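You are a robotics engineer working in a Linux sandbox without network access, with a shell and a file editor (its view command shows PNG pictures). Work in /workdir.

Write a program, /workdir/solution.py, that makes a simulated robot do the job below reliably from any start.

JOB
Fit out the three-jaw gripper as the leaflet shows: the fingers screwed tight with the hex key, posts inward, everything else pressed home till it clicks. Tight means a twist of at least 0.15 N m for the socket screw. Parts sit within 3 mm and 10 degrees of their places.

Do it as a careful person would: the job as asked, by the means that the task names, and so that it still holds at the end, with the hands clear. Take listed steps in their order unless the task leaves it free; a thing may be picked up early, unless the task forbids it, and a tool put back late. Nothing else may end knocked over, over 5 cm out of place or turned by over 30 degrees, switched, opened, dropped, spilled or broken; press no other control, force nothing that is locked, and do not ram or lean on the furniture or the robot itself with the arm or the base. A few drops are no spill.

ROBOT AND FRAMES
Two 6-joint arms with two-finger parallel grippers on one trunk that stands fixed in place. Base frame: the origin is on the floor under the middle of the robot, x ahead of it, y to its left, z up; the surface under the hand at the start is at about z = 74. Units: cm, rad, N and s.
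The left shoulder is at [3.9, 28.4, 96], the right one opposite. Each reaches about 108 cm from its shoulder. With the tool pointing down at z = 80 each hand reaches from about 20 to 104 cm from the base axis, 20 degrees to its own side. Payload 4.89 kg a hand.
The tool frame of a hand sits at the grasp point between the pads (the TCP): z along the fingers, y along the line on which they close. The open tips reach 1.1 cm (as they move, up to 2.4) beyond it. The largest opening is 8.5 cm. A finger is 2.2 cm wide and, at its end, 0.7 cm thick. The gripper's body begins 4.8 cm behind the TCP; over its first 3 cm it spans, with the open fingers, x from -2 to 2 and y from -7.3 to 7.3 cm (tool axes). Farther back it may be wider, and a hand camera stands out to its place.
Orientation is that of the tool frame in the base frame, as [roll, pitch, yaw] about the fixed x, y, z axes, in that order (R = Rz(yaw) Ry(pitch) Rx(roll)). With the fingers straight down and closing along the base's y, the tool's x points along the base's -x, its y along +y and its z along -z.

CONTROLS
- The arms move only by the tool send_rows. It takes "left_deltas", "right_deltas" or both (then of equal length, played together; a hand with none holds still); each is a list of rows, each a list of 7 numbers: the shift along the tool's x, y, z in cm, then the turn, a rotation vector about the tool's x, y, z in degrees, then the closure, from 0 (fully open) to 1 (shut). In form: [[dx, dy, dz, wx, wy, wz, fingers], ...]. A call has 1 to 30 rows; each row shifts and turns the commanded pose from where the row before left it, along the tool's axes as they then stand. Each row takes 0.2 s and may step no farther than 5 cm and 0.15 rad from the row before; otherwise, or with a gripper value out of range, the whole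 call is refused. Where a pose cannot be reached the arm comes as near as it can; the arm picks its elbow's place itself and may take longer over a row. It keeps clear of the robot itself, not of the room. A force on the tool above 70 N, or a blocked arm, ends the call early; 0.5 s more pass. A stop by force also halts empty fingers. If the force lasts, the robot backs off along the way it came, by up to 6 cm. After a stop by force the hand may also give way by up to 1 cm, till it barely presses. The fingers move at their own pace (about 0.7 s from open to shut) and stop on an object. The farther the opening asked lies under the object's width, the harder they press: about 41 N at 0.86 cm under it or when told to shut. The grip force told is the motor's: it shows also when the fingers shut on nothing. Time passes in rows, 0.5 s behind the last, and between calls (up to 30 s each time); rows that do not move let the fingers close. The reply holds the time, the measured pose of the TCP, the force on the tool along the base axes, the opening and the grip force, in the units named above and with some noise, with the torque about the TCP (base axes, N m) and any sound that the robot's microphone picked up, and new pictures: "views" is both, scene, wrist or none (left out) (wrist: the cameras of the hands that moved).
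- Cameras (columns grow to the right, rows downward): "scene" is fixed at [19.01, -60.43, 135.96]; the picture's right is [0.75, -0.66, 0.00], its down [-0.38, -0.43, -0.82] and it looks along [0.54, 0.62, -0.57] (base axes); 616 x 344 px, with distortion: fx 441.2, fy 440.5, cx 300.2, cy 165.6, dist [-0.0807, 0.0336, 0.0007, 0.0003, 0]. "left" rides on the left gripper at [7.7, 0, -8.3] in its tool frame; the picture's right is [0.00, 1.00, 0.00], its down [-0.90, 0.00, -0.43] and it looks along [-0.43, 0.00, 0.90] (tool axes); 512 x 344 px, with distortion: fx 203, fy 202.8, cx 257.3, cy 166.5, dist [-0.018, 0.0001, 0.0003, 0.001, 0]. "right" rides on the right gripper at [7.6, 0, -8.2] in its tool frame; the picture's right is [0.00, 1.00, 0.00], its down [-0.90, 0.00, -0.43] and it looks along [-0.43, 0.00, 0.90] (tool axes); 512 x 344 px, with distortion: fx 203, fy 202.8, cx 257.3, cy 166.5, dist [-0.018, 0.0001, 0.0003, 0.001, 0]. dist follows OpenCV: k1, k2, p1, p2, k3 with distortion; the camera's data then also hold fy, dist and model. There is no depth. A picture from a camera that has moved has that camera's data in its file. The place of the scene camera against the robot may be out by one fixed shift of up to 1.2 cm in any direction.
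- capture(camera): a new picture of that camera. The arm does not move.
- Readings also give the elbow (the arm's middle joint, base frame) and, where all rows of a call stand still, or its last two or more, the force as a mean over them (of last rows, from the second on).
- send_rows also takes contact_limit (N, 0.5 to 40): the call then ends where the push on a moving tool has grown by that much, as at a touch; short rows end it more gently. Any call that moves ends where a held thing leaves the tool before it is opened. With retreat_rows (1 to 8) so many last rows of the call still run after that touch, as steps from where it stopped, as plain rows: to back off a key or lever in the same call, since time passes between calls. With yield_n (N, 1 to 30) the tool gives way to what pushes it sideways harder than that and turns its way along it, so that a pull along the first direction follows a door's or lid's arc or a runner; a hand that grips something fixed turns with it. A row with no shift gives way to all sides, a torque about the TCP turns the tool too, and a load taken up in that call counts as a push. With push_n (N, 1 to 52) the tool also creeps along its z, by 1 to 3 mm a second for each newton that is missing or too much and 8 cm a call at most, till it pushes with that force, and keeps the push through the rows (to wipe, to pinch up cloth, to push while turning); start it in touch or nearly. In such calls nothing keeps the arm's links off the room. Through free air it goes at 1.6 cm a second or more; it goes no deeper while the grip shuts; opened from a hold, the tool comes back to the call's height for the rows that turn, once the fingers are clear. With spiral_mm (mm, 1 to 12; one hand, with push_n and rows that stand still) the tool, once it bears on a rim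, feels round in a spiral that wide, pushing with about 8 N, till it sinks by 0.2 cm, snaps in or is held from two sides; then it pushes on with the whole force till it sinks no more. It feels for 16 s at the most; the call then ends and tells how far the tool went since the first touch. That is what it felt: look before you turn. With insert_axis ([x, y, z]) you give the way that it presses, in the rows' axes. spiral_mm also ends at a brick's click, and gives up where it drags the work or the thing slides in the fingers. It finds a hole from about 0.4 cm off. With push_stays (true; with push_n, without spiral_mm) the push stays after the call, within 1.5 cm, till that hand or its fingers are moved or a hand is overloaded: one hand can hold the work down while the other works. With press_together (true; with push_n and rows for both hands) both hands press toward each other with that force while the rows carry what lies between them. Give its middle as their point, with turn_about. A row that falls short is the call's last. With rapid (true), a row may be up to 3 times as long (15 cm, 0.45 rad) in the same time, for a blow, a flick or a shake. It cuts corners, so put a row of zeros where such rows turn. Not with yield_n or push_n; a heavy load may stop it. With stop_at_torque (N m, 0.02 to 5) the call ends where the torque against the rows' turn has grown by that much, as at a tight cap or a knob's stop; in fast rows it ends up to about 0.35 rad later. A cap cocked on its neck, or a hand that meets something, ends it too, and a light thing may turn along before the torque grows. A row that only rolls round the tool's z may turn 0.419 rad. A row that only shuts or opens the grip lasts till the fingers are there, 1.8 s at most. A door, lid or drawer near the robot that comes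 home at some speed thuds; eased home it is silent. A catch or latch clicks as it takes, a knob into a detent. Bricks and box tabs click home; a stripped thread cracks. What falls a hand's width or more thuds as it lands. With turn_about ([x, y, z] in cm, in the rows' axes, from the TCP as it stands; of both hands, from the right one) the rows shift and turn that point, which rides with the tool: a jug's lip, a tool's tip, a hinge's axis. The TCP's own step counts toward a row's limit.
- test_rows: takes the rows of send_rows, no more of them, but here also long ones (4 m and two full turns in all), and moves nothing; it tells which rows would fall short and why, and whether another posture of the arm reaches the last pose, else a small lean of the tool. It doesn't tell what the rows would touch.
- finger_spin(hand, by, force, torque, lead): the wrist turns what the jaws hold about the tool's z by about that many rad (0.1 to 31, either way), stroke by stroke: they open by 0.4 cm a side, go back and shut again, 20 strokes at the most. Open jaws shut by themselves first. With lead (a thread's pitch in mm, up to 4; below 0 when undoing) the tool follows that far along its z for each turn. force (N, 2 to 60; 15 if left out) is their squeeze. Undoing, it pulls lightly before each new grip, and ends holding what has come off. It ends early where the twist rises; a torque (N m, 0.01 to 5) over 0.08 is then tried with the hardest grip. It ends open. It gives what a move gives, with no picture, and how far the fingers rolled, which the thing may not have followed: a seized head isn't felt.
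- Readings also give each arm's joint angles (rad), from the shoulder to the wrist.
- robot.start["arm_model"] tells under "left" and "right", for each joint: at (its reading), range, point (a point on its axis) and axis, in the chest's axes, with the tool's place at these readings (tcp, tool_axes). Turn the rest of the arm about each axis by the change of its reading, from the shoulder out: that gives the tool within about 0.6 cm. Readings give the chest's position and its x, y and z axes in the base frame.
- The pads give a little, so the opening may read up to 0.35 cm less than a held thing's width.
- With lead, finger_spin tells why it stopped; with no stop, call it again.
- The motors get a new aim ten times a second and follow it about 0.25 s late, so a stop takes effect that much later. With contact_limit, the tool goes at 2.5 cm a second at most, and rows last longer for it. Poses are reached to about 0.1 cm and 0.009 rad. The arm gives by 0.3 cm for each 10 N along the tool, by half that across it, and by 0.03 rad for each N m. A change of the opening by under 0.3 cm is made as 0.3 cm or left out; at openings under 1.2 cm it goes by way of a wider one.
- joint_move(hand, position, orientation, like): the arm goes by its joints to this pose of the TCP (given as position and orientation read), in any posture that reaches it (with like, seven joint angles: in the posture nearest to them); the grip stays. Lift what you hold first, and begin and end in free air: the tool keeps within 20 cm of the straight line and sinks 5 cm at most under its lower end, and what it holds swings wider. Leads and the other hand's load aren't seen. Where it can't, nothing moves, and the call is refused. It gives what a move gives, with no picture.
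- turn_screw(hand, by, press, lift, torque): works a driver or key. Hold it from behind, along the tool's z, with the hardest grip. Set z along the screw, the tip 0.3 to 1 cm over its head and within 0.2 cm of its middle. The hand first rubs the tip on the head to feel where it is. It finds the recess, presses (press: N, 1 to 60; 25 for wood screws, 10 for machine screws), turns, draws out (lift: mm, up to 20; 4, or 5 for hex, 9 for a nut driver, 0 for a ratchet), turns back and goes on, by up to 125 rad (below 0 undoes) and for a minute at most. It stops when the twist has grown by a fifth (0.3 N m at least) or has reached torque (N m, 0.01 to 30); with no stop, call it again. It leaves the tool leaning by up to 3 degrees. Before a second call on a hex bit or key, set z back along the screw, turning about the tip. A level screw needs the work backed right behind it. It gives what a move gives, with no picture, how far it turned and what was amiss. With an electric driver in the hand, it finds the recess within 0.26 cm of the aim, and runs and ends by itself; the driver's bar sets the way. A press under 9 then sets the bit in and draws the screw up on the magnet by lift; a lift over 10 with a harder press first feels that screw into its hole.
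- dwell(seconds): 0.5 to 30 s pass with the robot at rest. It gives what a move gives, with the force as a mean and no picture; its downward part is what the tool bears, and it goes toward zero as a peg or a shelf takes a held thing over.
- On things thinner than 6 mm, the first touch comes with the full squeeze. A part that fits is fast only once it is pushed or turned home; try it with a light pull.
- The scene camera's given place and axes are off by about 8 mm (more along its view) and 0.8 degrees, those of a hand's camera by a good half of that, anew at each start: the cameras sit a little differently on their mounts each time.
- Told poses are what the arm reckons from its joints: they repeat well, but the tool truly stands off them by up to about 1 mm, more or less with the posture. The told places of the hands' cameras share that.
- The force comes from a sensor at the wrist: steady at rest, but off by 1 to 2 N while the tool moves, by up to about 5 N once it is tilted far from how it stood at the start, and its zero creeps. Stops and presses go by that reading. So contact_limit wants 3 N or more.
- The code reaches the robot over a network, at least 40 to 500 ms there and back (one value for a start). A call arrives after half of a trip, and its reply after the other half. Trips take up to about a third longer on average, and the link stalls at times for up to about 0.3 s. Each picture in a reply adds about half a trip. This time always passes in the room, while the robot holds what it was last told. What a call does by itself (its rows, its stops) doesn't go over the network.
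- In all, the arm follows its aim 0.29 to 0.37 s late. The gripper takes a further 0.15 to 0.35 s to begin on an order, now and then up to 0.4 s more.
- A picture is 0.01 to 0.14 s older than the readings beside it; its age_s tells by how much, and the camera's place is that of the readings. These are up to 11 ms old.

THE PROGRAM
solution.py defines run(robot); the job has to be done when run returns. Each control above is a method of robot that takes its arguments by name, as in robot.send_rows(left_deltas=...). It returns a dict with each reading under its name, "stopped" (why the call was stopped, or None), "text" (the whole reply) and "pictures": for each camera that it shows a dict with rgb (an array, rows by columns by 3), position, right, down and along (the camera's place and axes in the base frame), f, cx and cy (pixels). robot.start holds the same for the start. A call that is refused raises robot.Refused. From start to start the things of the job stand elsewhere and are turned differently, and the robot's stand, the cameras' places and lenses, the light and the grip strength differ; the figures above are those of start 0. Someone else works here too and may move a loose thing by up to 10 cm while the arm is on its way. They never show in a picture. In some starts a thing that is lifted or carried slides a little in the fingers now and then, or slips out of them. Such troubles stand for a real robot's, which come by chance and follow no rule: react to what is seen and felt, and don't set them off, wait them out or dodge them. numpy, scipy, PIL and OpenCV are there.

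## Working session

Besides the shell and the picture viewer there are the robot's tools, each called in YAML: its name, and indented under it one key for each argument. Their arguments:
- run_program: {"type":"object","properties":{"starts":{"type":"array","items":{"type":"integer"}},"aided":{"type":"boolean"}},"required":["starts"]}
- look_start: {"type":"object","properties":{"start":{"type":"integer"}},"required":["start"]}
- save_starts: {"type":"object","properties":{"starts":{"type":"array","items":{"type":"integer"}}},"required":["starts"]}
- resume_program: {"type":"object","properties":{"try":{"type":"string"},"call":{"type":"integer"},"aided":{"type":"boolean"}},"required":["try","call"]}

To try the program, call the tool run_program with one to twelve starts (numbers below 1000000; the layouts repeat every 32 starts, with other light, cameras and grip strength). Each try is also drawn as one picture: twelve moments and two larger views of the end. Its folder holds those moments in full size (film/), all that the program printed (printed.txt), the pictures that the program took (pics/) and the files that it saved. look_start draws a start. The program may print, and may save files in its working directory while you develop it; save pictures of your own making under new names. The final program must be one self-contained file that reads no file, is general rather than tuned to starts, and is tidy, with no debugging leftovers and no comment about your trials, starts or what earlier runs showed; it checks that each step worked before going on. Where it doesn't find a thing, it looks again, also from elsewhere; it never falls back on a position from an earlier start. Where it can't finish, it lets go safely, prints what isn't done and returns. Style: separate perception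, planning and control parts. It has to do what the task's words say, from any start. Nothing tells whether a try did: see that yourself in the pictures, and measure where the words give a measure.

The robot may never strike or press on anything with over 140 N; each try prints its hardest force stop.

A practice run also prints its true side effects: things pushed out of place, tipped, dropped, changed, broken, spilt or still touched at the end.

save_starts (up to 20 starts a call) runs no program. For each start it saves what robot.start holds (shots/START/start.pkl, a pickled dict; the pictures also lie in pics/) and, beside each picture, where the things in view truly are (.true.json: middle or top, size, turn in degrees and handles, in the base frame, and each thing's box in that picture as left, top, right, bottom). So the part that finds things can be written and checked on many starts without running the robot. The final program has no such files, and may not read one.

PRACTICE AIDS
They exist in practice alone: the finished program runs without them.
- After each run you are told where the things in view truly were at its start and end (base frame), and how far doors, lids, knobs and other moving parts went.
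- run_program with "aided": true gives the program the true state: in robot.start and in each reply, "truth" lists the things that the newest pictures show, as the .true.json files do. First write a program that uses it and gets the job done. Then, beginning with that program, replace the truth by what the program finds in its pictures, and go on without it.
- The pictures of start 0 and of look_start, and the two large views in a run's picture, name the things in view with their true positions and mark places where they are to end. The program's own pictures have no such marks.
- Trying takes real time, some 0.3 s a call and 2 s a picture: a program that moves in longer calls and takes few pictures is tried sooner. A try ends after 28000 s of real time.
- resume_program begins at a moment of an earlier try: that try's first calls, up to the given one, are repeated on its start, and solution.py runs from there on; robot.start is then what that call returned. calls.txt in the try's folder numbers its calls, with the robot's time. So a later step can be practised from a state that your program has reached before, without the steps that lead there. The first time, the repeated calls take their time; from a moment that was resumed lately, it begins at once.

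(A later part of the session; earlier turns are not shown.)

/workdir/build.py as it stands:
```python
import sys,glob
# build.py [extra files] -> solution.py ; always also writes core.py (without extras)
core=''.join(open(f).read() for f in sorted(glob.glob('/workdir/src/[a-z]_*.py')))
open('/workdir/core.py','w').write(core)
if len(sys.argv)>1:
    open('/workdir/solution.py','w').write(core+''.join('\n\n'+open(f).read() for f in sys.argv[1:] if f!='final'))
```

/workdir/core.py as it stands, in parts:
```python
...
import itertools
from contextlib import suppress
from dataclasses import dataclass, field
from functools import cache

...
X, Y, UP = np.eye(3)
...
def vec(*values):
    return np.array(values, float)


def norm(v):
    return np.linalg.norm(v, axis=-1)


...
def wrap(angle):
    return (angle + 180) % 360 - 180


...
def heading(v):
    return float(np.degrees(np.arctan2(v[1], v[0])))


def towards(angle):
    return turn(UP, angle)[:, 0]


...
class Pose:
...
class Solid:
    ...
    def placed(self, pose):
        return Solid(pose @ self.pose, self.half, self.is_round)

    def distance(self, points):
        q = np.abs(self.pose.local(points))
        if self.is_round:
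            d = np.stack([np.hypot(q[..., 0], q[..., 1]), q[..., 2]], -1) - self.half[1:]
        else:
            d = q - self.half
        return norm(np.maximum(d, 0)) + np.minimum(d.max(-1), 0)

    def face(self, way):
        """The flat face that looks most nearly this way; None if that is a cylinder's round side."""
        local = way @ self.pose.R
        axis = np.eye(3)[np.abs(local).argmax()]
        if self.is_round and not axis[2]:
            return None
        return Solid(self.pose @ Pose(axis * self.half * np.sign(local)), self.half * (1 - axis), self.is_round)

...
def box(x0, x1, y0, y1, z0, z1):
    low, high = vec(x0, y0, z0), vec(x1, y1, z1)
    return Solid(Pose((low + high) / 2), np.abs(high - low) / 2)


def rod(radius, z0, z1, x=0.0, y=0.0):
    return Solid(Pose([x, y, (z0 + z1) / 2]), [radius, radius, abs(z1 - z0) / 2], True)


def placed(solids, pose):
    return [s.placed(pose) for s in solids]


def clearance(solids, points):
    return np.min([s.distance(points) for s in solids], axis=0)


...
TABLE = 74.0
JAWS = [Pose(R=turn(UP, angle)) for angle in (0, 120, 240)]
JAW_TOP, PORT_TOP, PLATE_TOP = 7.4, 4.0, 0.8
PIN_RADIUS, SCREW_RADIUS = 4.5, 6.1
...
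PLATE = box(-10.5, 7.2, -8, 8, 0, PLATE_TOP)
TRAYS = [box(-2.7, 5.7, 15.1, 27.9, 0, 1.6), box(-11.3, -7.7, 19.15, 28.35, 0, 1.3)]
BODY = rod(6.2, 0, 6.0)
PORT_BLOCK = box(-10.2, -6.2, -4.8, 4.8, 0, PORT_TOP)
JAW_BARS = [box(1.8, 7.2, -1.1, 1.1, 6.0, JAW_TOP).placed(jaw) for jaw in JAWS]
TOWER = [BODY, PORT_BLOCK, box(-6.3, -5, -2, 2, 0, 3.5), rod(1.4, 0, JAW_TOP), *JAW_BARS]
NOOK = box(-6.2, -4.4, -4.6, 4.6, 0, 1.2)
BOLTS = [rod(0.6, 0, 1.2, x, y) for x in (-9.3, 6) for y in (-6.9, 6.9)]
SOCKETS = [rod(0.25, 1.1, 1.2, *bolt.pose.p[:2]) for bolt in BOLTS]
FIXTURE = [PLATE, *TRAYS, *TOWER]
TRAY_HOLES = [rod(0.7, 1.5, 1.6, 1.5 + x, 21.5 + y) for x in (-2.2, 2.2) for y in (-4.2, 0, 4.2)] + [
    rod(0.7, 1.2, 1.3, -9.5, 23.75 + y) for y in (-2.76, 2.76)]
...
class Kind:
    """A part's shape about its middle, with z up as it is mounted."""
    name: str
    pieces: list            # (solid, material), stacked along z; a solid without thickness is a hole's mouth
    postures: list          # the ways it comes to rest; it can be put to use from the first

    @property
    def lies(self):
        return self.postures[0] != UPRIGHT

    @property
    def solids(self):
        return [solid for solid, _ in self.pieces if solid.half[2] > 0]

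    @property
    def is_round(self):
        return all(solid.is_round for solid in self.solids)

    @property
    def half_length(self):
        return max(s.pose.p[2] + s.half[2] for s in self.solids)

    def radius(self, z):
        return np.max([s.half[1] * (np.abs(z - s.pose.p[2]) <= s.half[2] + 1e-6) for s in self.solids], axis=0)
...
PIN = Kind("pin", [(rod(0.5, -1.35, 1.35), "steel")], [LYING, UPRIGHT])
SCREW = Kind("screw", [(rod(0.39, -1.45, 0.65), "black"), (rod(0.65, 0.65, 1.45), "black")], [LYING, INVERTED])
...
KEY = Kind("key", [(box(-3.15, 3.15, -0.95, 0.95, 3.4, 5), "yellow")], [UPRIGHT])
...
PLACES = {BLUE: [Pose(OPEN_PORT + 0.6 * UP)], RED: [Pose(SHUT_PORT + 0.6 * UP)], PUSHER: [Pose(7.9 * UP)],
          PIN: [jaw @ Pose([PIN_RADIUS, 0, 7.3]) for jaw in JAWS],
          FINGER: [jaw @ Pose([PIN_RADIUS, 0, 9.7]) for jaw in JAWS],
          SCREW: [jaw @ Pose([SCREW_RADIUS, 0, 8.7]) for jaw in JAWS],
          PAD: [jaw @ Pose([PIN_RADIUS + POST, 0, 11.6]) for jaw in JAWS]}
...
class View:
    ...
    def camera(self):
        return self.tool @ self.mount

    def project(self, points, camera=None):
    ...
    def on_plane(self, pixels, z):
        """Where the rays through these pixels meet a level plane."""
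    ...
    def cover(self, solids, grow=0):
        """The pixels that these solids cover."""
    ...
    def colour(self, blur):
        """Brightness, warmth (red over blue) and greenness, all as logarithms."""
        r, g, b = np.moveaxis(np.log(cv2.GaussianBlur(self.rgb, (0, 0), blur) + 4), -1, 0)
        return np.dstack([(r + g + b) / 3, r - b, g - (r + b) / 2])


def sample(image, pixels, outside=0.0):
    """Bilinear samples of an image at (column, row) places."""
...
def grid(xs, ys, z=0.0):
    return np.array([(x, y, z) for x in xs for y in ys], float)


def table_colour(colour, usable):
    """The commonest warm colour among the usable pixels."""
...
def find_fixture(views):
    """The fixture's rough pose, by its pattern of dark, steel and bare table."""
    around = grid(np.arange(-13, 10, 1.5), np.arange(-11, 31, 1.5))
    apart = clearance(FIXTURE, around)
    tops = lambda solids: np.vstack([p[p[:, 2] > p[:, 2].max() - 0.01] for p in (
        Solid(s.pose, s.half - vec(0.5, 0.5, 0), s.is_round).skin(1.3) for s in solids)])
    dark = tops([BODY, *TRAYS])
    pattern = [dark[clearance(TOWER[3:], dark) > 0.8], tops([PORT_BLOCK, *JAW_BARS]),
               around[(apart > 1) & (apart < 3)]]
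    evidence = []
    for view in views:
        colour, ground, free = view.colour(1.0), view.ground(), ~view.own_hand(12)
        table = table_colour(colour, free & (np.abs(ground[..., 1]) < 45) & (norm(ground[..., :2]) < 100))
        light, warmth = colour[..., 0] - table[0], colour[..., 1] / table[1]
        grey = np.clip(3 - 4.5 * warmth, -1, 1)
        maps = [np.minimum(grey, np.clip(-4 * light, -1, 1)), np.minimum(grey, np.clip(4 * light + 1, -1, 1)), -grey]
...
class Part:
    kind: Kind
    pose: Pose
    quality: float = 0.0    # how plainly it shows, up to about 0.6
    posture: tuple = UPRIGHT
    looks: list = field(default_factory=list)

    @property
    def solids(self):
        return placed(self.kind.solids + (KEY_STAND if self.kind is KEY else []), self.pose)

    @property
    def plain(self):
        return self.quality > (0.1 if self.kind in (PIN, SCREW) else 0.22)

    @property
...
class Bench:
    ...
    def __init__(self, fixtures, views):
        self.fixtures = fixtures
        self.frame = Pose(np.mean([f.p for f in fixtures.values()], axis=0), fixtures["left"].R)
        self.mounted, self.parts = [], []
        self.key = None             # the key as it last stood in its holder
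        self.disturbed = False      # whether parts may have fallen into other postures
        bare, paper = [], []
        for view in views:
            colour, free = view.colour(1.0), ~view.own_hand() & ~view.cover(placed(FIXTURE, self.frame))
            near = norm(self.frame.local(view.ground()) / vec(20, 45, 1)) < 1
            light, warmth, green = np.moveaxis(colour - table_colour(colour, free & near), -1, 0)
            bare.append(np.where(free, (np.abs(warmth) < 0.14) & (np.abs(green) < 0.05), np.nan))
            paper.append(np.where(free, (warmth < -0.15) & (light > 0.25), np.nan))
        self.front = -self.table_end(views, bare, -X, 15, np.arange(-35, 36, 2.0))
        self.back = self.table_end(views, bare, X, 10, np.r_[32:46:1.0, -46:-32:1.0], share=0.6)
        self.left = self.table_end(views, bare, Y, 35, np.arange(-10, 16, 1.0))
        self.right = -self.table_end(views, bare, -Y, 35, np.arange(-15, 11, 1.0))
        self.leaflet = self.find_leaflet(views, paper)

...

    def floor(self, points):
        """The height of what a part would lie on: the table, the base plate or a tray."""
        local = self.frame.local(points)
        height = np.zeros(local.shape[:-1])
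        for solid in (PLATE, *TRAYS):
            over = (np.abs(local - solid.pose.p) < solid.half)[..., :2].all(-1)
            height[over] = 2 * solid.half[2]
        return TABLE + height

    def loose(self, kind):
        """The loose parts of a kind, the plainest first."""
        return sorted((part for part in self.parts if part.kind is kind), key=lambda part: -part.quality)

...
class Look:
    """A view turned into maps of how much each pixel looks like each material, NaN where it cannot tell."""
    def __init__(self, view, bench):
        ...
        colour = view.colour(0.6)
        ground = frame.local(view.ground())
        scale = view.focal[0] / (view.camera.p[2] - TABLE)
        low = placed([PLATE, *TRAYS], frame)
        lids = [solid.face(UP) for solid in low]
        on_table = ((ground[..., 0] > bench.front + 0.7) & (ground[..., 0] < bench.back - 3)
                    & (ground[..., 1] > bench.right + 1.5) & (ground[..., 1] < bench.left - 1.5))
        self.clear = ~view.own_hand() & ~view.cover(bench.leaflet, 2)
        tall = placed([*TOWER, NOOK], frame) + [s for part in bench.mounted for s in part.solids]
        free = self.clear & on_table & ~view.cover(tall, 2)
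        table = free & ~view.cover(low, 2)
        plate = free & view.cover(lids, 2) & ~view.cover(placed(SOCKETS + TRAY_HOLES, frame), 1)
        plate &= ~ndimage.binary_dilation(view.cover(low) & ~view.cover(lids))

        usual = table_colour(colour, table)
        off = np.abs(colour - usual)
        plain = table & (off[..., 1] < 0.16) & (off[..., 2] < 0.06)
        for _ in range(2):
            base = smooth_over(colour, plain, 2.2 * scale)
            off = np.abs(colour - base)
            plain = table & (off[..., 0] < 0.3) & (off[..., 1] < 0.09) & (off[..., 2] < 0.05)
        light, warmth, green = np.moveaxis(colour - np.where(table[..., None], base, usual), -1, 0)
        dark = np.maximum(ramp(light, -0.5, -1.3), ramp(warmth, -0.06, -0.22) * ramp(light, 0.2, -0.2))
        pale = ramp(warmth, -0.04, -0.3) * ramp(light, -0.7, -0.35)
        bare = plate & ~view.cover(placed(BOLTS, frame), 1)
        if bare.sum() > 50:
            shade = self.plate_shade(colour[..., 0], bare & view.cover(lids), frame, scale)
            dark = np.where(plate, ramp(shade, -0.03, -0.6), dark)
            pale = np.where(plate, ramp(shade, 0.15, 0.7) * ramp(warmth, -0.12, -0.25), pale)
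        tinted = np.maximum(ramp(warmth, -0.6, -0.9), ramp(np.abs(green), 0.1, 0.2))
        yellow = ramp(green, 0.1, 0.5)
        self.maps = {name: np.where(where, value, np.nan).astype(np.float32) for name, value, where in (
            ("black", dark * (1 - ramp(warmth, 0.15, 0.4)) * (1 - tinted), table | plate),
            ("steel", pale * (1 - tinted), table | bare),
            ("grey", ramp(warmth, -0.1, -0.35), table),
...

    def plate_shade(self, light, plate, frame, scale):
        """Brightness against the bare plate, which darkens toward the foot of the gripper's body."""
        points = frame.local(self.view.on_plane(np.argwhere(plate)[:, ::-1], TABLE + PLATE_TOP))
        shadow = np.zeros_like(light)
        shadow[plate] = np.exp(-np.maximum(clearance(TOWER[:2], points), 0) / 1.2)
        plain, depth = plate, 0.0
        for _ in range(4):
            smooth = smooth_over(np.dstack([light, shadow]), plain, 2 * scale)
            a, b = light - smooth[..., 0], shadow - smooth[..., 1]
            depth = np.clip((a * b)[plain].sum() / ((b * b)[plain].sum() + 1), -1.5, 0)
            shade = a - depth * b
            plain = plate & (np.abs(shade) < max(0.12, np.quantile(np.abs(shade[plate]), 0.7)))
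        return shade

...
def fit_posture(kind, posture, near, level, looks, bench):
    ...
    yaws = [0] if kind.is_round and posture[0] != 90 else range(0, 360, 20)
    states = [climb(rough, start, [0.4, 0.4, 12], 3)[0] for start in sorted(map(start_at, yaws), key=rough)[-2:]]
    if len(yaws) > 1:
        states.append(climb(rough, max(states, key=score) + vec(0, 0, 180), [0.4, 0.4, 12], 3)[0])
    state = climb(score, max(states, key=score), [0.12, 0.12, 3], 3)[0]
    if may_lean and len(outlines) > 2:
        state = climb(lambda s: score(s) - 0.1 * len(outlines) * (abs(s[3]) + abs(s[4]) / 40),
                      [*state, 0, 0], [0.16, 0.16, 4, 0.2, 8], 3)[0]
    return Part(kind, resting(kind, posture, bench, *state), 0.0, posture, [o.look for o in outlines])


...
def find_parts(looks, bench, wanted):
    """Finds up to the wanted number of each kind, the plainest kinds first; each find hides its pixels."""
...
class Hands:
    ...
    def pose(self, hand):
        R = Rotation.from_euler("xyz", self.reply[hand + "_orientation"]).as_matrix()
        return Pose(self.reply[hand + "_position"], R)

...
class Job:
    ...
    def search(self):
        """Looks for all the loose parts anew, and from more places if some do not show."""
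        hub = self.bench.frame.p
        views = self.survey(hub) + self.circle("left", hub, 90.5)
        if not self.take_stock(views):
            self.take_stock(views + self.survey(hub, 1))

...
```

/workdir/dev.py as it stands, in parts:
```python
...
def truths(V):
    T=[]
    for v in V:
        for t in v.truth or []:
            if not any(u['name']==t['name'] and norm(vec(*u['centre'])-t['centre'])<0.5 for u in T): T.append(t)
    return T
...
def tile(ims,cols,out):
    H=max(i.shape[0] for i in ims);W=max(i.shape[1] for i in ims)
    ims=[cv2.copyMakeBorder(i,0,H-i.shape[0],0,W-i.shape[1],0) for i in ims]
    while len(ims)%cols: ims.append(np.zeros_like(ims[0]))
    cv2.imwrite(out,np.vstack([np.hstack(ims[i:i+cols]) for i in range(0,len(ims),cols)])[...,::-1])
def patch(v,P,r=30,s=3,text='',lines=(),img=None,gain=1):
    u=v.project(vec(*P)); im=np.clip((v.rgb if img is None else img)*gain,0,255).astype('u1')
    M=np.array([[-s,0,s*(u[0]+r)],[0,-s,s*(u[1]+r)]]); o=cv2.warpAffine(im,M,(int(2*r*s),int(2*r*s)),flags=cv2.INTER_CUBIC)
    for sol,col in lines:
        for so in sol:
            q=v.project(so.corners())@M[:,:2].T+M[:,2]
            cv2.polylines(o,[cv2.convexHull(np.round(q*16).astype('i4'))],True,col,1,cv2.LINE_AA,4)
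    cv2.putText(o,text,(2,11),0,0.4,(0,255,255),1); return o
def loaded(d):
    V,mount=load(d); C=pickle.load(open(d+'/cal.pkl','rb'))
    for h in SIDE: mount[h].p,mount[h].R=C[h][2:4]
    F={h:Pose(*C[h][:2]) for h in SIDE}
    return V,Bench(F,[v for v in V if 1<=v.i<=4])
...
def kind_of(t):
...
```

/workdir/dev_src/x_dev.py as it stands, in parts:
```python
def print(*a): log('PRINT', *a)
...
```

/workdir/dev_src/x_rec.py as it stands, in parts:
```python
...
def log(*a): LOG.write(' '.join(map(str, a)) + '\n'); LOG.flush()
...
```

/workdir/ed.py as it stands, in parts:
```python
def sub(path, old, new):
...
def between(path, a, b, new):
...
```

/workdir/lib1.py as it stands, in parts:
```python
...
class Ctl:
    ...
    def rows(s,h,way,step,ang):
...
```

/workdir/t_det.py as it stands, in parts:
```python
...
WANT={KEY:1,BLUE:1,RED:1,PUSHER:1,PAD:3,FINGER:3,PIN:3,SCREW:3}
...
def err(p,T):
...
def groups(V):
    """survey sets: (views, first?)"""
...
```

```bash
cd /workdir; grep "PRINT" runs/029_start*/log.txt | sed 's/runs.029_start//; s/.log.txt:PRINT Trouble//' | cut -c1-170; for s in 82 90; do grep -n -B6 -A3 "passed its limit" runs/029_start$s/log.txt | cut -c1-260 | head -14; done
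```

```text
76: a move was stopped (stopped in row 11 (right hand): the held thing left the tool; the commanded pose is now the measured one)
76: a move was stopped (stopped in row 21 (right hand): the held thing left the tool; the commanded pose is now the measured one)
82: the fingers did not close on the pin
83: a move was stopped (stopped in row 2 (left hand): the held thing left the tool; the commanded pose is now the measured one)
86: the fingers did not close on the blue coupling
87: a move was stopped (stopped in row 19 (right hand): the held thing left the tool; the commanded pose is now the measured one)
87: the fingers did not close on the pin
87: a move was stopped (stopped in row 2 (right hand): the held thing left the tool; the commanded pose is now the measured one)
88: a move was stopped (stopped in row 26 (left hand): the held thing left the tool; the commanded pose is now the measured one)
88: a move was stopped (stopped in row 7 (right hand): the held thing left the tool; the commanded pose is now the measured one)
88: a move was stopped (stopped in row 19 (left hand): the held thing left the tool; the commanded pose is now the measured one)
88: a move was stopped (stopped in row 8 (left hand): the held thing left the tool; the commanded pose is now the measured one)
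89: the fingers did not close on the pad
90: something is in the way of the finger
90: something is in the way of the screw
90: the screw slipped from the fingers
92: the pusher slid down in the fingers
95: the fingers did not close on the pusher
97-#73  t=234.3 {} | r[1] [69.57, 9.67, 84.79] lean[0.1, 0.0] yaw30.2 F[0.5, 0.6, 0.9] Tz0.0 g0.0/24.9 
98-#74  t=237.0 {'contact_limit': 4} | r[14] [69.58, 9.67, 83.37] lean[0.1, 0.0] yaw30.2 F[0.3, 0.5, 1.4] Tz0.02 g0.0/25.6 
99-      >> stopped in row 10 (right hand): the force on the tool changed by as much as was asked; the commanded pose now lies on the row's line, as far along as the tool got
100-#75  t=238.6 {'push_n': 20} | r[4] [69.62, 9.71, 83.36] lean[0.2, -0.2] yaw30.2 F[-2.6, -1.4, 19.2] Tz0.03 g0.0/21.3 
101-#76  t=240.2 {'push_n': 34} | r[4] [69.61, 9.72, 83.2] lean[0.2, -0.2] yaw30.2 F[-6.1, -3.1, 34.0] Tz0.0 g0.0/21.1 
102-#77  t=241.5 {'push_n': 44} | r[4] [69.51, 9.68, 82.79] lean[-0.0, 0.2] yaw30.2 F[-1.6, -1.2, 4.2] Tz0.02 g0.0/21.1 
103:      >> heard: snap / stopped in row 4 (right hand): the force on the tool passed its limit at 70 N (the readings are from after the stop); the commanded pose is now the measured one
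104-#78  t=242.9 {} | r[3] [69.51, 9.67, 86.73] lean[0.1, -0.1] yaw30.2 F[-0.3, 0.4, 0.6] Tz0.0 g0.0/24.6 
105-#79 capture t=None {'camera': 'right'} PIC19 
106-      >> taken
83-#63  t=212.2 {} | r[1] [54.62, -0.65, 84.76] lean[0.1, 0.2] yaw-14.9 F[0.8, -0.2, 0.1] Tz0.02 g0.0/28.9 
84-#64  t=214.9 {'contact_limit': 4} | r[14] [54.62, -0.66, 83.31] lean[0.1, 0.2] yaw-14.9 F[0.6, -0.4, 0.8] Tz0.01 g0.0/28.7 
85-      >> stopped in row 11 (right hand): the force on the tool changed by as much as was asked; the commanded pose now lies on the row's line, as far along as the tool got
86-#65  t=216.4 {'push_n': 20} | r[4] [54.67, -0.63, 83.29] lean[0.1, 0.1] yaw-14.9 F[-2.8, -2.7, 19.7] Tz0.02 g0.0/29.1 
87-#66  t=217.9 {'push_n': 34} | r[4] [54.71, -0.57, 83.26] lean[-0.0, 0.0] yaw-15.0 F[-4.4, -4.9, 33.3] Tz0.0 g0.0/29.1 
88-#67  t=219.4 {'push_n': 44} | r[4] [54.69, -0.65, 82.81] lean[-0.2, 0.4] yaw-14.9 F[-0.3, -0.4, 4.3] Tz0.02 g0.0/26.3 
89:      >> heard: snap / stopped in row 4 (right hand): the force on the tool passed its limit at 70 N (the readings are from after the stop); the commanded pose is now the measured one
90-#68  t=220.7 {} | r[3] [54.63, -0.69, 86.73] lean[-0.2, 0.4] yaw-14.9 F[0.1, -0.5, -0.9] Tz-0.01 g0.0/28.8 
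91-#69 capture t=None {'camera': 'right'} PIC25 
92-      >> taken
```

```bash
cd /workdir; cat > t_click.py <<'E'
import glob,re,collections
C=collections.defaultdict(collections.Counter)
for d in sorted(glob.glob('runs/02[679]_start*')):
    L=open(d+'/log.txt').read().split('\n'); kind=''
    for i,l in enumerate(L):
        if l.startswith('====='): kind=l.split()[1] if 'recover' not in l else kind
        if '>>' in l and 'snap' in l:
            m=re.search(r"push_n': (\d+)",L[i-1]); C[kind][(m.group(1) if m else 'other')+('s' if 'spiral' in L[i-1] else '')+('!' if 'its limit' in l else '')]+=1
for k,c in C.items(): print(k,dict(c))
E
python3 t_click.py; grep -n "its limit" runs/02[679]_start*/log.txt | cut -c1-120; grep -h -B3 "snap" runs/029_start{76,81,83,86,87}/log.txt | grep "push_n': \(34\|44\)" | cut -c1-150 | head -20
```

```text
blue {'34': 30, '20': 2, '44': 2, '44!': 1}
red {'34': 28, '20': 6, '44!': 1}
pusher {'14s': 7, '20': 28}
pin {'20': 55, '14s': 45, '34': 2, 'other': 2}
pad {'14s': 62, '20': 31}
runs/026_start35/log.txt:322:      >> the right tool went since the first touch: [0.02, 0.02, 0.0] / stopped in row 4 (r
runs/026_start36/log.txt:369:      >> stopped in row 3 (right hand): the force on the tool passed its limit at 83 N (the
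runs/026_start36/log.txt:370:PRINT Trouble: a move was stopped (stopped in row 3 (right hand): the force on the tool pas
runs/026_start36/log.txt:376:      >> stopped in row 3 (right hand): the force on the tool passed its limit at 78 N (the
runs/026_start36/log.txt:377:PRINT Trouble: a move was stopped (stopped in row 3 (right hand): the force on the tool pas
runs/026_start36/log.txt:382:      >> stopped in row 7 (right hand): the force on the tool passed its limit at 70 N (the
runs/026_start36/log.txt:383:PRINT Trouble: a move was stopped (stopped in row 7 (right hand): the force on the tool pas
runs/026_start36/log.txt:390:      >> stopped in row 1 (right hand): the force on the tool passed its limit at 70 N (the
runs/026_start36/log.txt:391:PRINT Trouble: a move was stopped (stopped in row 1 (right hand): the force on the tool pas
runs/026_start36/log.txt:398:      >> stopped in row 3 (right hand): the force on the tool passed its limit at 76 N (the
runs/026_start36/log.txt:399:PRINT Trouble: a move was stopped (stopped in row 3 (right hand): the force on the tool pas
runs/026_start36/log.txt:404:      >> stopped in row 7 (right hand): the force on the tool passed its limit at 70 N (the
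runs/026_start36/log.txt:405:PRINT Trouble: a move was stopped (stopped in row 7 (right hand): the force on the tool pas
runs/026_start36/log.txt:410:      >> stopped in row 7 (right hand): the force on the tool passed its limit at 70 N (the
runs/026_start36/log.txt:411:PRINT Trouble: a move was stopped (stopped in row 7 (right hand): the force on the tool pas
runs/026_start36/log.txt:416:      >> stopped in row 7 (right hand): the force on the tool passed its limit at 70 N (the
runs/026_start36/log.txt:417:PRINT Trouble: a move was stopped (stopped in row 7 (right hand): the force on the tool pas
runs/026_start36/log.txt:422:      >> stopped in row 7 (right hand): the force on the tool passed its limit at 70 N (the
runs/026_start36/log.txt:423:PRINT Trouble: a move was stopped (stopped in row 7 (right hand): the force on the tool pas
runs/026_start36/log.txt:428:      >> stopped in row 7 (right hand): the force on the tool passed its limit at 70 N (the
runs/026_start36/log.txt:429:PRINT Trouble: a move was stopped (stopped in row 7 (right hand): the force on the tool pas
runs/026_start36/log.txt:436:      >> stopped in row 3 (right hand): the force on the tool passed its limit at 75 N (the
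runs/026_start36/log.txt:437:PRINT Trouble: a move was stopped (stopped in row 3 (right hand): the force on the tool pas
runs/026_start36/log.txt:444:      >> stopped in row 3 (right hand): the force on the tool passed its limit at 79 N (the
runs/026_start36/log.txt:445:PRINT Trouble: a move was stopped (stopped in row 3 (right hand): the force on the tool pas
runs/026_start36/log.txt:452:      >> stopped in row 3 (right hand): the force on the tool passed its limit at 77 N (the
runs/027_start43/log.txt:494:      >> stopped in row 12 (right hand): the force on the tool passed its limit at 70 N (th
runs/029_start82/log.txt:103:      >> heard: snap / stopped in row 4 (right hand): the force on the tool passed its limi
runs/029_start90/log.txt:89:      >> heard: snap / stopped in row 4 (right hand): the force on the tool passed its limit
#60  t=190.3 {'push_n': 34} | r[4] [54.58, -0.63, 82.77] lean[-0.2, -0.1] yaw-15.0 F[-6.7, -8.1, 30.6] Tz0.02 g0.0/23.9 
#88  t=259.4 {'push_n': 34} | r[4] [54.54, -5.45, 82.77] lean[0.1, 0.0] yaw29.7 F[-7.9, -5.3, 33.6] Tz0.01 g0.0/23.6 
#59  t=192.4 {'push_n': 34} | r[4] [59.61, 4.43, 83.18] lean[-0.3, -0.2] yaw-15.3 F[-6.9, -5.0, 33.4] Tz0.03 g0.0/31.9 
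#60  t=194.2 {'push_n': 44} | r[4] [59.5, 4.37, 82.78] lean[-0.4, -0.1] yaw-15.3 F[-11.7, -8.8, 44.1] Tz0.02 g0.0/32.0 
#87  t=267.0 {'push_n': 34} | r[4] [59.57, -0.42, 82.77] lean[-0.0, -0.1] yaw29.6 F[-6.5, -6.4, 32.7] Tz0.02 g0.0/31.5 
#48  t=153.2 {'push_n': 34} | r[4] [44.71, -0.63, 82.86] lean[-0.4, -0.3] yaw-15.2 F[-2.0, -9.4, 34.1] Tz0.06 g0.0/27.4 
#64  t=245.0 {'push_n': 34} | r[4] [39.65, 4.38, 82.79] lean[-0.3, -0.0] yaw-15.2 F[-2.5, -8.0, 32.5] Tz0.03 g0.0/28.6 
#91  t=318.4 {'push_n': 34} | r[4] [39.61, -0.33, 82.78] lean[-0.3, -0.2] yaw29.9 F[-2.1, -7.3, 32.7] Tz0.03 g0.0/28.7 
#50  t=149.0 {'push_n': 34} | r[4] [49.69, 4.42, 82.78] lean[-0.3, -0.1] yaw-0.0 F[-1.8, -4.8, 32.2] Tz0.03 g0.0/23.5 
#76  t=212.4 {'push_n': 34} | r[4] [49.58, -0.44, 82.78] lean[-0.1, -0.3] yaw30.0 F[-4.0, -7.0, 33.0] Tz0.03 g0.0/23.7 
```

```bash
cd /workdir; grep -n -B9 -A14 "in the way of the\|screw slipped" runs/029_start90/log.txt | grep -v "views\|STOCK" | cut -c1-210 | head -90
```

```text
17-#15  t=68.3 {} | r[25] [47.95, -46.03, 101.92] lean[0.0, -0.2] yaw0.1 F[0.1, -0.5, -0.2] Tz-0.01 g8.51/0.0 
19-TRUE sight same=True q=0.23 (0, 0) head=0 finger [10.2  3.   2.3] err [-0.06 -1.55  0.  ] yaw -95.0 tilt 0
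20-GRIP left finger (0, 0) ready False held [ 0.7   0.   -0.08] w 5.2 6.8
21-#17  t=74.9 {} | l[2] [73.47, 0.05, 81.23] lean[-0.0, -0.2] yaw-3.9 F[-0.1, 0.3, 0.2] Tz0.04 g6.84/0.1 
22-#18  t=76.5 {'contact_limit': 4} | l[15] [73.43, 0.03, 80.26] lean[0.1, -0.2] yaw-3.9 F[0.0, 0.4, 1.0] Tz0.03 g6.84/0.2 
23-      >> stopped in row 5 (left hand): the force on the tool changed by as much as was asked; the commanded pose now lies on the row's line, as far along as the tool got
24-#19  t=77.4 {} | l[1] [73.43, 0.04, 80.27] lean[-0.0, -0.2] yaw-3.9 F[-0.3, 0.5, 0.8] Tz0.03 g6.84/0.3 
25-#20  t=78.3 {} | l[1] [73.46, 0.05, 84.18] lean[-0.0, -0.2] yaw-3.9 F[0.0, 0.0, -0.3] Tz0.03 g6.84/0.1 
26:PRINT Trouble: something is in the way of the finger
27-===== recover
28-#21  t=79.4 {} | l[2] [73.46, 0.05, 87.21] lean[-0.0, -0.2] yaw-3.9 F[0.0, 0.0, -0.2] Tz0.03 g6.84/0.0 
33-#26  t=93.1 {} | r[9] [47.98, -46.06, 102.04] lean[0.1, -0.1] yaw0.2 F[0.0, 0.0, 0.0] Tz0.01 g8.51/0.0 
39-#31  t=137.6 {} | l[30] [62.98, 7.77, 94.02] lean[0.1, -0.0] yaw61.9 F[-0.1, -0.1, 0.2] Tz0.02 g4.31/0.1 
--
546-#393  t=949.8 {} | r[14] [47.94, -45.98, 101.77] lean[0.3, -0.1] yaw-0.1 F[0.3, 0.1, -0.6] Tz0.01 g0.0/29.1 
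548-TRUE sight same=True q=0.28 (90, 0) head=-47 screw [19.3 30.6  0.6] err [0.06 0.03 0.07] yaw 134.0 tilt 81
549-GRIP left screw (90, 0) ready False held [-0.    0.17  1.98] w 1.3 3.38
550-#395  t=955.1 {} | l[2] [81.71, 27.49, 81.68] lean[-0.1, -0.1] yaw-27.0 F[0.2, 0.3, 0.2] Tz0.03 g3.4/0.1 
551-#396  t=958.4 {'contact_limit': 4} | l[16] [81.68, 27.52, 77.8] lean[-0.1, -0.2] yaw-26.5 F[0.1, 0.1, -0.1] Tz0.02 g3.4/0.0 
552-      >> stopped in row 13 (left hand): the force on the tool changed by as much as was asked; the commanded pose now lies on the row's line, as far along as the tool got
553-#397  t=959.2 {} | l[1] [81.68, 27.52, 77.82] lean[-0.2, -0.2] yaw-26.5 F[0.1, 0.0, 0.0] Tz0.02 g3.4/0.0 
554-#398  t=960.3 {} | l[2] [81.72, 27.47, 84.5] lean[-0.2, -0.2] yaw-26.5 F[0.1, 0.2, -0.3] Tz0.01 g3.4/0.0 
555:PRINT Trouble: something is in the way of the screw
556-===== recover
557-#399  t=961.4 {} | l[2] [81.77, 27.49, 87.57] lean[-0.1, -0.2] yaw-26.5 F[0.2, 0.1, -0.2] Tz0.03 g3.4/0.2 
562-#404  t=974.9 {} | r[9] [47.91, -46.11, 101.86] lean[0.2, -0.0] yaw-0.1 F[0.2, -0.2, -0.6] Tz0.0 g8.51/0.0 
568-===== screw
570-TRUE sight same=True q=0.31 (90, 0) head=-48 screw [19.3 30.6  0.6] err [0.05 0.04 0.07] yaw 134.0 tilt 81
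571-GRIP left screw (90, 0) ready False held [-0.7  -0.03  1.98] w 1.3 3.27
572-#410  t=1000.1 {} | l[2] [81.11, 28.0, 81.45] lean[-0.3, -0.1] yaw-27.4 F[-0.3, 0.1, 0.0] Tz0.02 g3.33/0.0 
573-#411  t=1004.3 {'contact_limit': 4} | l[16] [81.12, 27.96, 76.36] lean[-0.3, -0.1] yaw-27.4 F[-0.4, 0.1, 1.1] Tz0.04 g3.33/0.1 
574-      >> stopped in row 16 (left hand): the force on the tool changed by as much as was asked; the commanded pose now lies on the row's line, as far along as the tool got
575-#412  t=1005.2 {} | l[1] [81.11, 27.99, 76.45] lean[-0.3, -0.1] yaw-27.4 F[-0.2, 0.3, 0.3] Tz0.03 g3.33/0.1 
576-#413  t=1006.7 {} | l[1] [81.11, 27.98, 76.45] lean[-0.3, -0.1] yaw-27.4 F[0.1, 0.2, 0.0] Tz0.02 g0.65/34.5 
577-#414  t=1008.4 {} | l[5] [81.14, 27.98, 84.55] lean[-0.0, 0.1] yaw-27.4 F[-0.1, -0.1, -0.2] Tz0.01 g0.0/13.7 
578:PRINT Trouble: the screw slipped from the fingers
579-===== recover
580-#415  t=1009.0 {} | l[2] [81.13, 27.97, 85.1] lean[-0.1, 0.0] yaw-27.4 F[-0.4, -0.1, -0.2] Tz0.02 g0.0/28.1 
581-      >> stopped in row 1 (left hand): the held thing left the tool; the commanded pose is now the measured one
586-#420  t=1022.5 {} | r[9] [47.93, -46.06, 101.99] lean[0.1, -0.1] yaw-0.1 F[0.0, -0.9, -1.3] Tz-0.01 g8.51/0.0 
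592-===== screw
```

```bash
cd /workdir; export OMP_NUM_THREADS=1 OPENBLAS_NUM_THREADS=1; cat ed.py; cat t_feas.py | head -40; cat > t_top2.py <<'E'
from dev import *
V,B=loaded('runs/028_start16')
S=[v for v in V if v.tag=='search'][8:12]
xs=np.arange(-11,8,0.04); pts=grid(xs,xs,6.0).reshape(len(xs),len(xs),3)
im=np.mean([sample(v.rgb,v.project(B.fixtures['left']@pts)) for v in S],0)
g=ndimage.gaussian_filter(im.mean(2),6)
for a in (60,180,300):
    m=norm(pts-towards(a)*4.7-6*UP)<1; i=np.argmax(g*m); p=pts.reshape(-1,3)[i]; print(a,p.round(2),np.hypot(*p[:2]).round(2),heading(p))
cv2.imwrite('o.png',np.clip(im*1.5,0,255).astype('u1')[::-1,::-1,::-1])
E
python3 t_top2.py
```

```text
def sub(path, old, new):
    s = open(path).read(); assert s.count(old) == 1, (path, old[:60], s.count(old)); open(path, 'w').write(s.replace(old, new))
def between(path, a, b, new):
    s = open(path).read(); i = s.index(a); j = s.index(b, i); open(path, 'w').write(s[:i] + new + s[j:])
A,S,P,C,J = ('src/'+n+'.py' for n in ('a_base','b_see','c_plan','d_control','e_job'))
from dev import *
from multiprocessing import Pool
import core
def setup(d):
    V,B=loaded(d); r=records(d)[0][2]; T=truths([v for v in V if v.tag=='bearings'])
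    k=[t for t in T if kind_of(t) is KEY][0]; B.key=Part(KEY,Pose(k['centre'])); B.parts=[]
    return B,Planner(B,r)
def one(a):
    d,seed=a; B,P=setup(d); rng=np.random.default_rng(seed); out=[]
    for it in range(int(sys.argv[1])):
        kind=[PIN,PIN,SCREW,SCREW,BLUE,PUSHER,PAD,FINGER][rng.integers(8)]; ks=list(PLACES)
        B.mounted=[Part(k,B.frame@pl) for k in ks[:ks.index(kind)] for pl in PLACES[k]]+[Part(kind,B.frame@pl) for pl in PLACES[kind][:rng.integers(len(PLACES[kind]))]]
        posture=kind.postures[0] if kind not in (PAD,FINGER) else kind.postures[rng.integers(len(kind.postures))]
        while True:
            p=B.frame@vec(rng.uniform(-14,11),rng.uniform(-12,31),0); pose=resting(kind,posture,B,*p[:2],rng.uniform(0,360))
            part=Part(kind,pose,0.5,posture); body=np.vstack([s.skin(0.3) for s in part.solids])
            walls=[s for s in placed(FIXTURE,B.frame) if s.corners()[:,2].max()>body[:,2].min()+0.45]
            c=clearance(walls,body).min()
            if 0<c<0.35 and clearance(placed(FIXTURE,B.frame),body).min()>-0.05: break
        B.parts=[part]; t=time.time(); g=P.any_grip(part); t1=time.time(); n=P.find_nudge(part); t2=time.time()
        s=f"{kind.name[:6]:6s} {posture} {B.frame.local(pose.p).round(1)} head {heading(part.axis):.0f} tilt {tilt_of(part.axis):.0f} grip {'-' if g is None else str(g.held.p.round(1))+f' lean{tilt_of(-g.pose.R[:,2]):.0f} o{g.opening-g.width:.1f}'} {t1-t:.1f}s nudge {'-' if n is None else f'{heading(n[2].p-n[1].p):.0f} lean{tilt_of(-n[1].R[:,2]):.0f}'} {t2-t1:.1f}s"
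        out.append((g is not None,n is not None,s))
    return out
if __name__=='__main__':
    cv2.setNumThreads(1)
    with Pool(2) as p: R=sum(p.map(one,[('runs/027_start44',1),('runs/027_start39',2)]),[])
    for g,n,s in R:
        if not g: print(s)
    print(len(R),'grip',sum(g for g,n,s in R),'nudge',sum(n for g,n,s in R),'neither',sum(not g and not n for g,n,s in R))
    open('feas.txt','w').write('\n'.join(s for g,n,s in R))
60 [1.72 4.   6.  ] 4.35 66.73229518994468
180 [-4.6  -0.16  6.  ] 4.6 -178.00790642703075
300 [ 2.16 -4.04  6.  ] 4.58 -61.86865763594293
```

View /workdir/o.png

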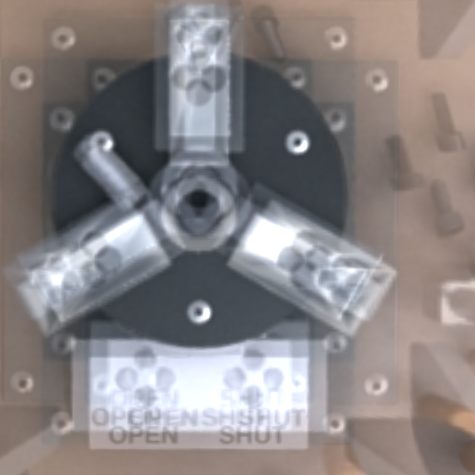

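```bash
cd /workdir; export OMP_NUM_THREADS=1 OPENBLAS_NUM_THREADS=1; python3 - <<'E'
from ed import *
sub(A,"from contextlib import suppress\n","from contextlib import suppress\nfrom copy import copy\n")
sub(A,"JAW_TOP, PORT_TOP, PLATE_TOP = 7.4, 4.0, 0.8","JAW_TOP, BODY_TOP, PORT_TOP, PLATE_TOP = 7.4, 6.0, 4.0, 0.8")
sub(A,"BODY = rod(6.2, 0, 6.0)","BODY = rod(6.2, 0, BODY_TOP)")
sub(A,"""JAW_BARS = [box(1.8, 7.2, -1.1, 1.1, 6.0, JAW_TOP).placed(jaw) for jaw in JAWS]
TOWER = [BODY, PORT_BLOCK, box(-6.3, -5, -2, 2, 0, 3.5), rod(1.4, 0, JAW_TOP), *JAW_BARS]""",
"""JAW_BARS = [box(1.8, 7.2, -1.1, 1.1, BODY_TOP, JAW_TOP).placed(jaw) for jaw in JAWS]
CROWN = [rod(1.4, BODY_TOP, JAW_TOP), *JAW_BARS]
TOWER = [BODY, PORT_BLOCK, box(-6.3, -5, -2, 2, 0, 3.5), *CROWN]""")
sub(A,"SOCKETS = [rod(0.25","TOP_BOLTS = [rod(0.5, BODY_TOP, 6.15, -4.5).placed(jaw) for jaw in JAWS]\nSOCKETS = [rod(0.25")
sub(S,"clearance(TOWER[3:], dark)","clearance(CROWN, dark)")
sub(S,"""        self.disturbed = False      # whether parts may have fallen into other postures
""","""        self.disturbed = False      # whether parts may have fallen into other postures
        self.aloft = False          # whether the top of the gripper's body stands in for the table
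""")
between(S,"    def floor(self, points):","    def loose(self, kind):",'''    def upper_level(self):
        bench = copy(self)
        bench.aloft = True
        return bench

    def level_of(self, part):
        return self.upper_level() if part.aloft else self

    def floor(self, points):
        """The height of what a part would lie on: the table, the base plate or a tray, or aloft the body's top."""
        local = self.frame.local(points) * vec(1, 1, 0)
        height = np.full(local.shape[:-1], PORT_TOP * self.aloft)
        for solid in (BODY, *CROWN) if self.aloft else (PLATE, *TRAYS):
            middle = solid.pose.p[2]
            height[solid.distance(local + middle * UP) < 0] = middle + solid.half[2]
        return TABLE + height

''')
sub(S,"""    @property
    def axis(self):
        return self.pose.R[:, 2]

    def reverse""","""    @property
    def aloft(self):
        \"\"\"Whether it has fallen onto the gripper's body.\"\"\"
        return self.kind is not KEY and self.pose.p[2] > TABLE + PORT_TOP + 0.2 and self.lies_on_top

    @property
    def axis(self):
        return self.pose.R[:, 2]

    def reverse""") if False else None
sub(S,"""    looks: list = field(default_factory=list)
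""","""    looks: list = field(default_factory=list)
    aloft: bool = False     # whether it has fallen onto the gripper's body
""")
sub(S,"0.0, posture, [o.look for o in outlines])","0.0, posture, [o.look for o in outlines], bench.aloft)")
between(S,"        tall = placed([*TOWER, NOOK], frame)","        off = np.abs(colour - usual)",'''        mounted = [solid for part in bench.mounted for solid in part.solids]
        free = self.clear & on_table & ~view.cover(placed([*TOWER, NOOK], frame) + mounted, 2)
        table = free & ~view.cover(low, 2)
        usual = table_colour(colour, table)
        if bench.aloft:
            free = self.clear & view.cover(placed(TOWER, frame), 4) & ~view.cover(mounted, 2)
            lids, table = [BODY.placed(frame).face(UP)], np.zeros_like(table)
            bare = plate = free & view.cover(lids) & ~view.cover(placed(CROWN + TOP_BOLTS, frame), 1)
        else:
            plate = free & view.cover(lids, 2) & ~view.cover(placed(SOCKETS + TRAY_HOLES, frame), 1)
            plate &= ~ndimage.binary_dilation(view.cover(low) & ~view.cover(lids))
            bare = plate & ~view.cover(placed(BOLTS, frame), 1)

''')
sub(S,"""        bare = plate & ~view.cover(placed(BOLTS, frame), 1)
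        if bare.sum() > 50:
            shade = self.plate_shade(colour[..., 0], bare & view.cover(lids), frame, scale)""",
"""        if bare.sum() > 50:
            shade = self.plate_shade(colour[..., 0], bare & view.cover(lids), bench, scale)""")
between(S,"    def plate_shade(self","        plain, depth = plate, 0.0",'''    def plate_shade(self, light, plate, bench, scale):
        """Brightness against a bare dark surface, which darkens toward what rises from it."""
        height, walls = (BODY_TOP, CROWN) if bench.aloft else (PLATE_TOP, TOWER[:2])
        points = bench.frame.local(self.view.on_plane(np.argwhere(plate)[:, ::-1], TABLE + height))
        shadow = np.zeros_like(light)
        shadow[plate] = np.exp(-np.maximum(clearance(walls, points), 0) / 1.2)
''')
E
python3 build.py; cat > t_al.py <<'E'
from dev import *
from multiprocessing import Pool
from t_det import groups,err,tk,WANT
def one(a):
    d,nv=a; out=[]; V,B=loaded(d)
    for views,first in groups(V):
        if first: continue
        if '028' in d: views=views[:nv]
        B.disturbed=True; T=truths(views); B.mounted=[]
        for k,pls in PLACES.items():
            for pl in pls:
                if any(kind_of(t) is k and norm(B.frame@pl.p-t['centre'])<1 for t in T): B.mounted.append(Part(k,B.frame@pl))
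        U=B.upper_level(); top=[t for t in T if kind_of(t) and kind_of(t) is not KEY and t['centre'][2]>77.9 and not any(norm(m.pose.p-t['centre'])<1 for m in B.mounted)]
        ground=[Part(kind_of(t),Pose(t['centre'])) for t in T if kind_of(t)]
        want={k:1 for k,n in WANT.items() if k is not KEY and sum(p.kind is k for p in B.mounted)<n}
        if '028' in d: want={kind_of(t):1 for t in top}|{PIN:1,SCREW:1}
        else: want={k:1 for k in list(PLACES) if k in want}; want=dict(list(want.items())[:1])
        t1=time.time(); P=find_parts([Look(v,U) for v in views],U,want)
        s=f"{d[5:]} #{views[0].n} {time.time()-t1:.0f}s want {[k.name[:3] for k in want]}"
        for p in P:
            e,dt,t=err(p,T); s+=f" | {p.kind.name[:3]}{p.quality*100:.0f}{'' if p.usable else p.posture} "+(f"e{norm(e):.2f} dt{dt:.0f} dy{wrap(heading(p.axis)+180-t['yaw']) if p.kind.lies else wrap(heading(p.pose.R[:,0])-t['yaw']):.0f}" if norm(e)<1.5 else f"FALSE {B.frame.local(p.pose.p).round(1)}")
        for t in top:
            if not any(p.kind is kind_of(t) and norm(p.pose.p-t['centre'])<1.5 for p in P): s+=f" | MISSED {t['name']} {B.frame.local(vec(*t['centre'])).round(1)} tilt {t['tilt']}"
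        out.append(s)
    return '\n'.join(out)
if __name__=='__main__':
    cv2.setNumThreads(1)
    D=[d for d in sorted(glob.glob('runs/'+sys.argv[1])) if os.path.exists(d+'/cal.pkl') and d!='runs/028_start39']
    with Pool(2) as p:
        for o in p.imap(one,[(d,int(sys.argv[2])) for d in D]):
            if o: print(o)
E
tail -8 t_det.py; python3 t_al.py '028_*' 20
```

```text
        if mode=='later' and len(out)>0 and sum(not o.startswith(' ') for o in out)>=2: break
    return '\n'.join(out)
if __name__=='__main__':
    ds=[d for a in sys.argv[2:] for d in sorted(glob.glob('runs/'+a))]
    cv2.setNumThreads(1)
    with Pool(os.cpu_count()) as p:
        for o in p.imap(one,[(d,sys.argv[1]) for d in ds]):
            if o: print(o)
028_start16 #60 5s want ['pin', 'scr'] | pin54 e0.10 dt0 dy91 | scr13 FALSE [-0.7  4.3  6.4]
028_start21 #58 4s want ['pin', 'scr'] | pin49 e0.14 dt0 dy-88 | scr13 e0.26 dt2 dy66
028_start27 #62 13s want ['fin', 'pin', 'scr'] | fin52 e0.02 dt0 dy-0 | pin18 FALSE [-6.6  2.4  4.5] | scr28 e0.23 dt10 dy-71 | MISSED dowel pin [-3.6  1.2  6.5] tilt 90
028_start29 #61 14s want ['fin', 'pin', 'scr'] | pin43 e0.22 dt0 dy-92 | scr26 FALSE [-2.5  0.8  7. ] | MISSED gripper finger [-4.1  0.3  9. ] tilt 18
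028_start36 #61 12s want ['fin', 'pin', 'scr'] | fin30 FALSE [-7.  -0.2  6.3] | pin28 e0.04 dt0 dy91 | scr17 e0.35 dt2 dy110 | MISSED gripper finger [ 1.9 -3.5  9. ] tilt 19
028_start38 #63 4s want ['pin', 'scr'] | pin25 e0.29 dt0 dy-89 | scr30 e0.17 dt2 dy-81
028_start42 #63 12s want ['fin', 'pin', 'scr'] | fin34(90, 90) FALSE [3.5 2.2 6.4] | pin21 FALSE [-6.4  2.8  4.5] | scr17 e0.30 dt2 dy-72 | MISSED gripper finger [-7.2  0.6  6.1] tilt 106 | MISSED dowel pin [1.3 2.8 6.5] tilt 90
028_start44 #55 11s want ['fin', 'scr', 'pin'] | fin49 e0.04 dt0 dy-1 | pin18 FALSE [-6.7 -3.   4.5] | scr30 e0.85 dt2 dy-56
028_start47 #59 11s want ['fin', 'pin', 'scr'] | pin36 e0.11 dt0 dy91 | scr19 FALSE [-2.4  0.3  7.4] | MISSED gripper finger [-4.  -0.4  9. ] tilt 21 | MISSED socket screw [0.7 4.1 6.5] tilt 81
028_start52 #67 12s want ['fin', 'pin', 'scr'] | fin33 FALSE [-7.   0.4  6.3] | pin47 e0.18 dt0 dy90 | scr33 e0.05 dt2 dy-96 | MISSED gripper finger [ 2.1 -3.7  8.3] tilt 0
028_start8 #61 8s want ['blu', 'pin', 'scr'] | blu41 e0.27 dt-0 dy-84 | pin28 e0.15 dt0 dy-92 | scr12 FALSE [-4.3  1.1  6.4] | MISSED socket screw [1.4 3.9 6.5] tilt 81
```

```bash
cd /workdir; export OMP_NUM_THREADS=1 OPENBLAS_NUM_THREADS=1; cat > t_top.py <<'E'
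from dev import *
ims=[]
for s in map(int,sys.argv[1:]):
    V,B=loaded(f'runs/028_start{s}'); U=B.upper_level()
    S=[v for v in V if v.tag=='search']; rows=[[],[]]
    for v in [S[i] for i in (8,9,10,11,4,19)]:
        d=norm(v.camera.p-B.frame@(6*UP)); r=int(203*9/d); L=Look(v,U)
        m=np.dstack([L.maps['black'],L.maps['steel'],L.maps['steel']*0])*255; m[np.isnan(m).any(-1)]=(0,0,110)
        rows[0].append(cv2.resize(patch(v,B.frame@(6*UP),r,3,gain=1.5),(300,300))); rows[1].append(cv2.resize(patch(v,B.frame@(6*UP),r,3,img=m),(300,300)))
    ims+=rows[0]+rows[1]
tile(ims,6,'o.png')
E
python3 t_top.py 52 8
```

```text
(no output)
```

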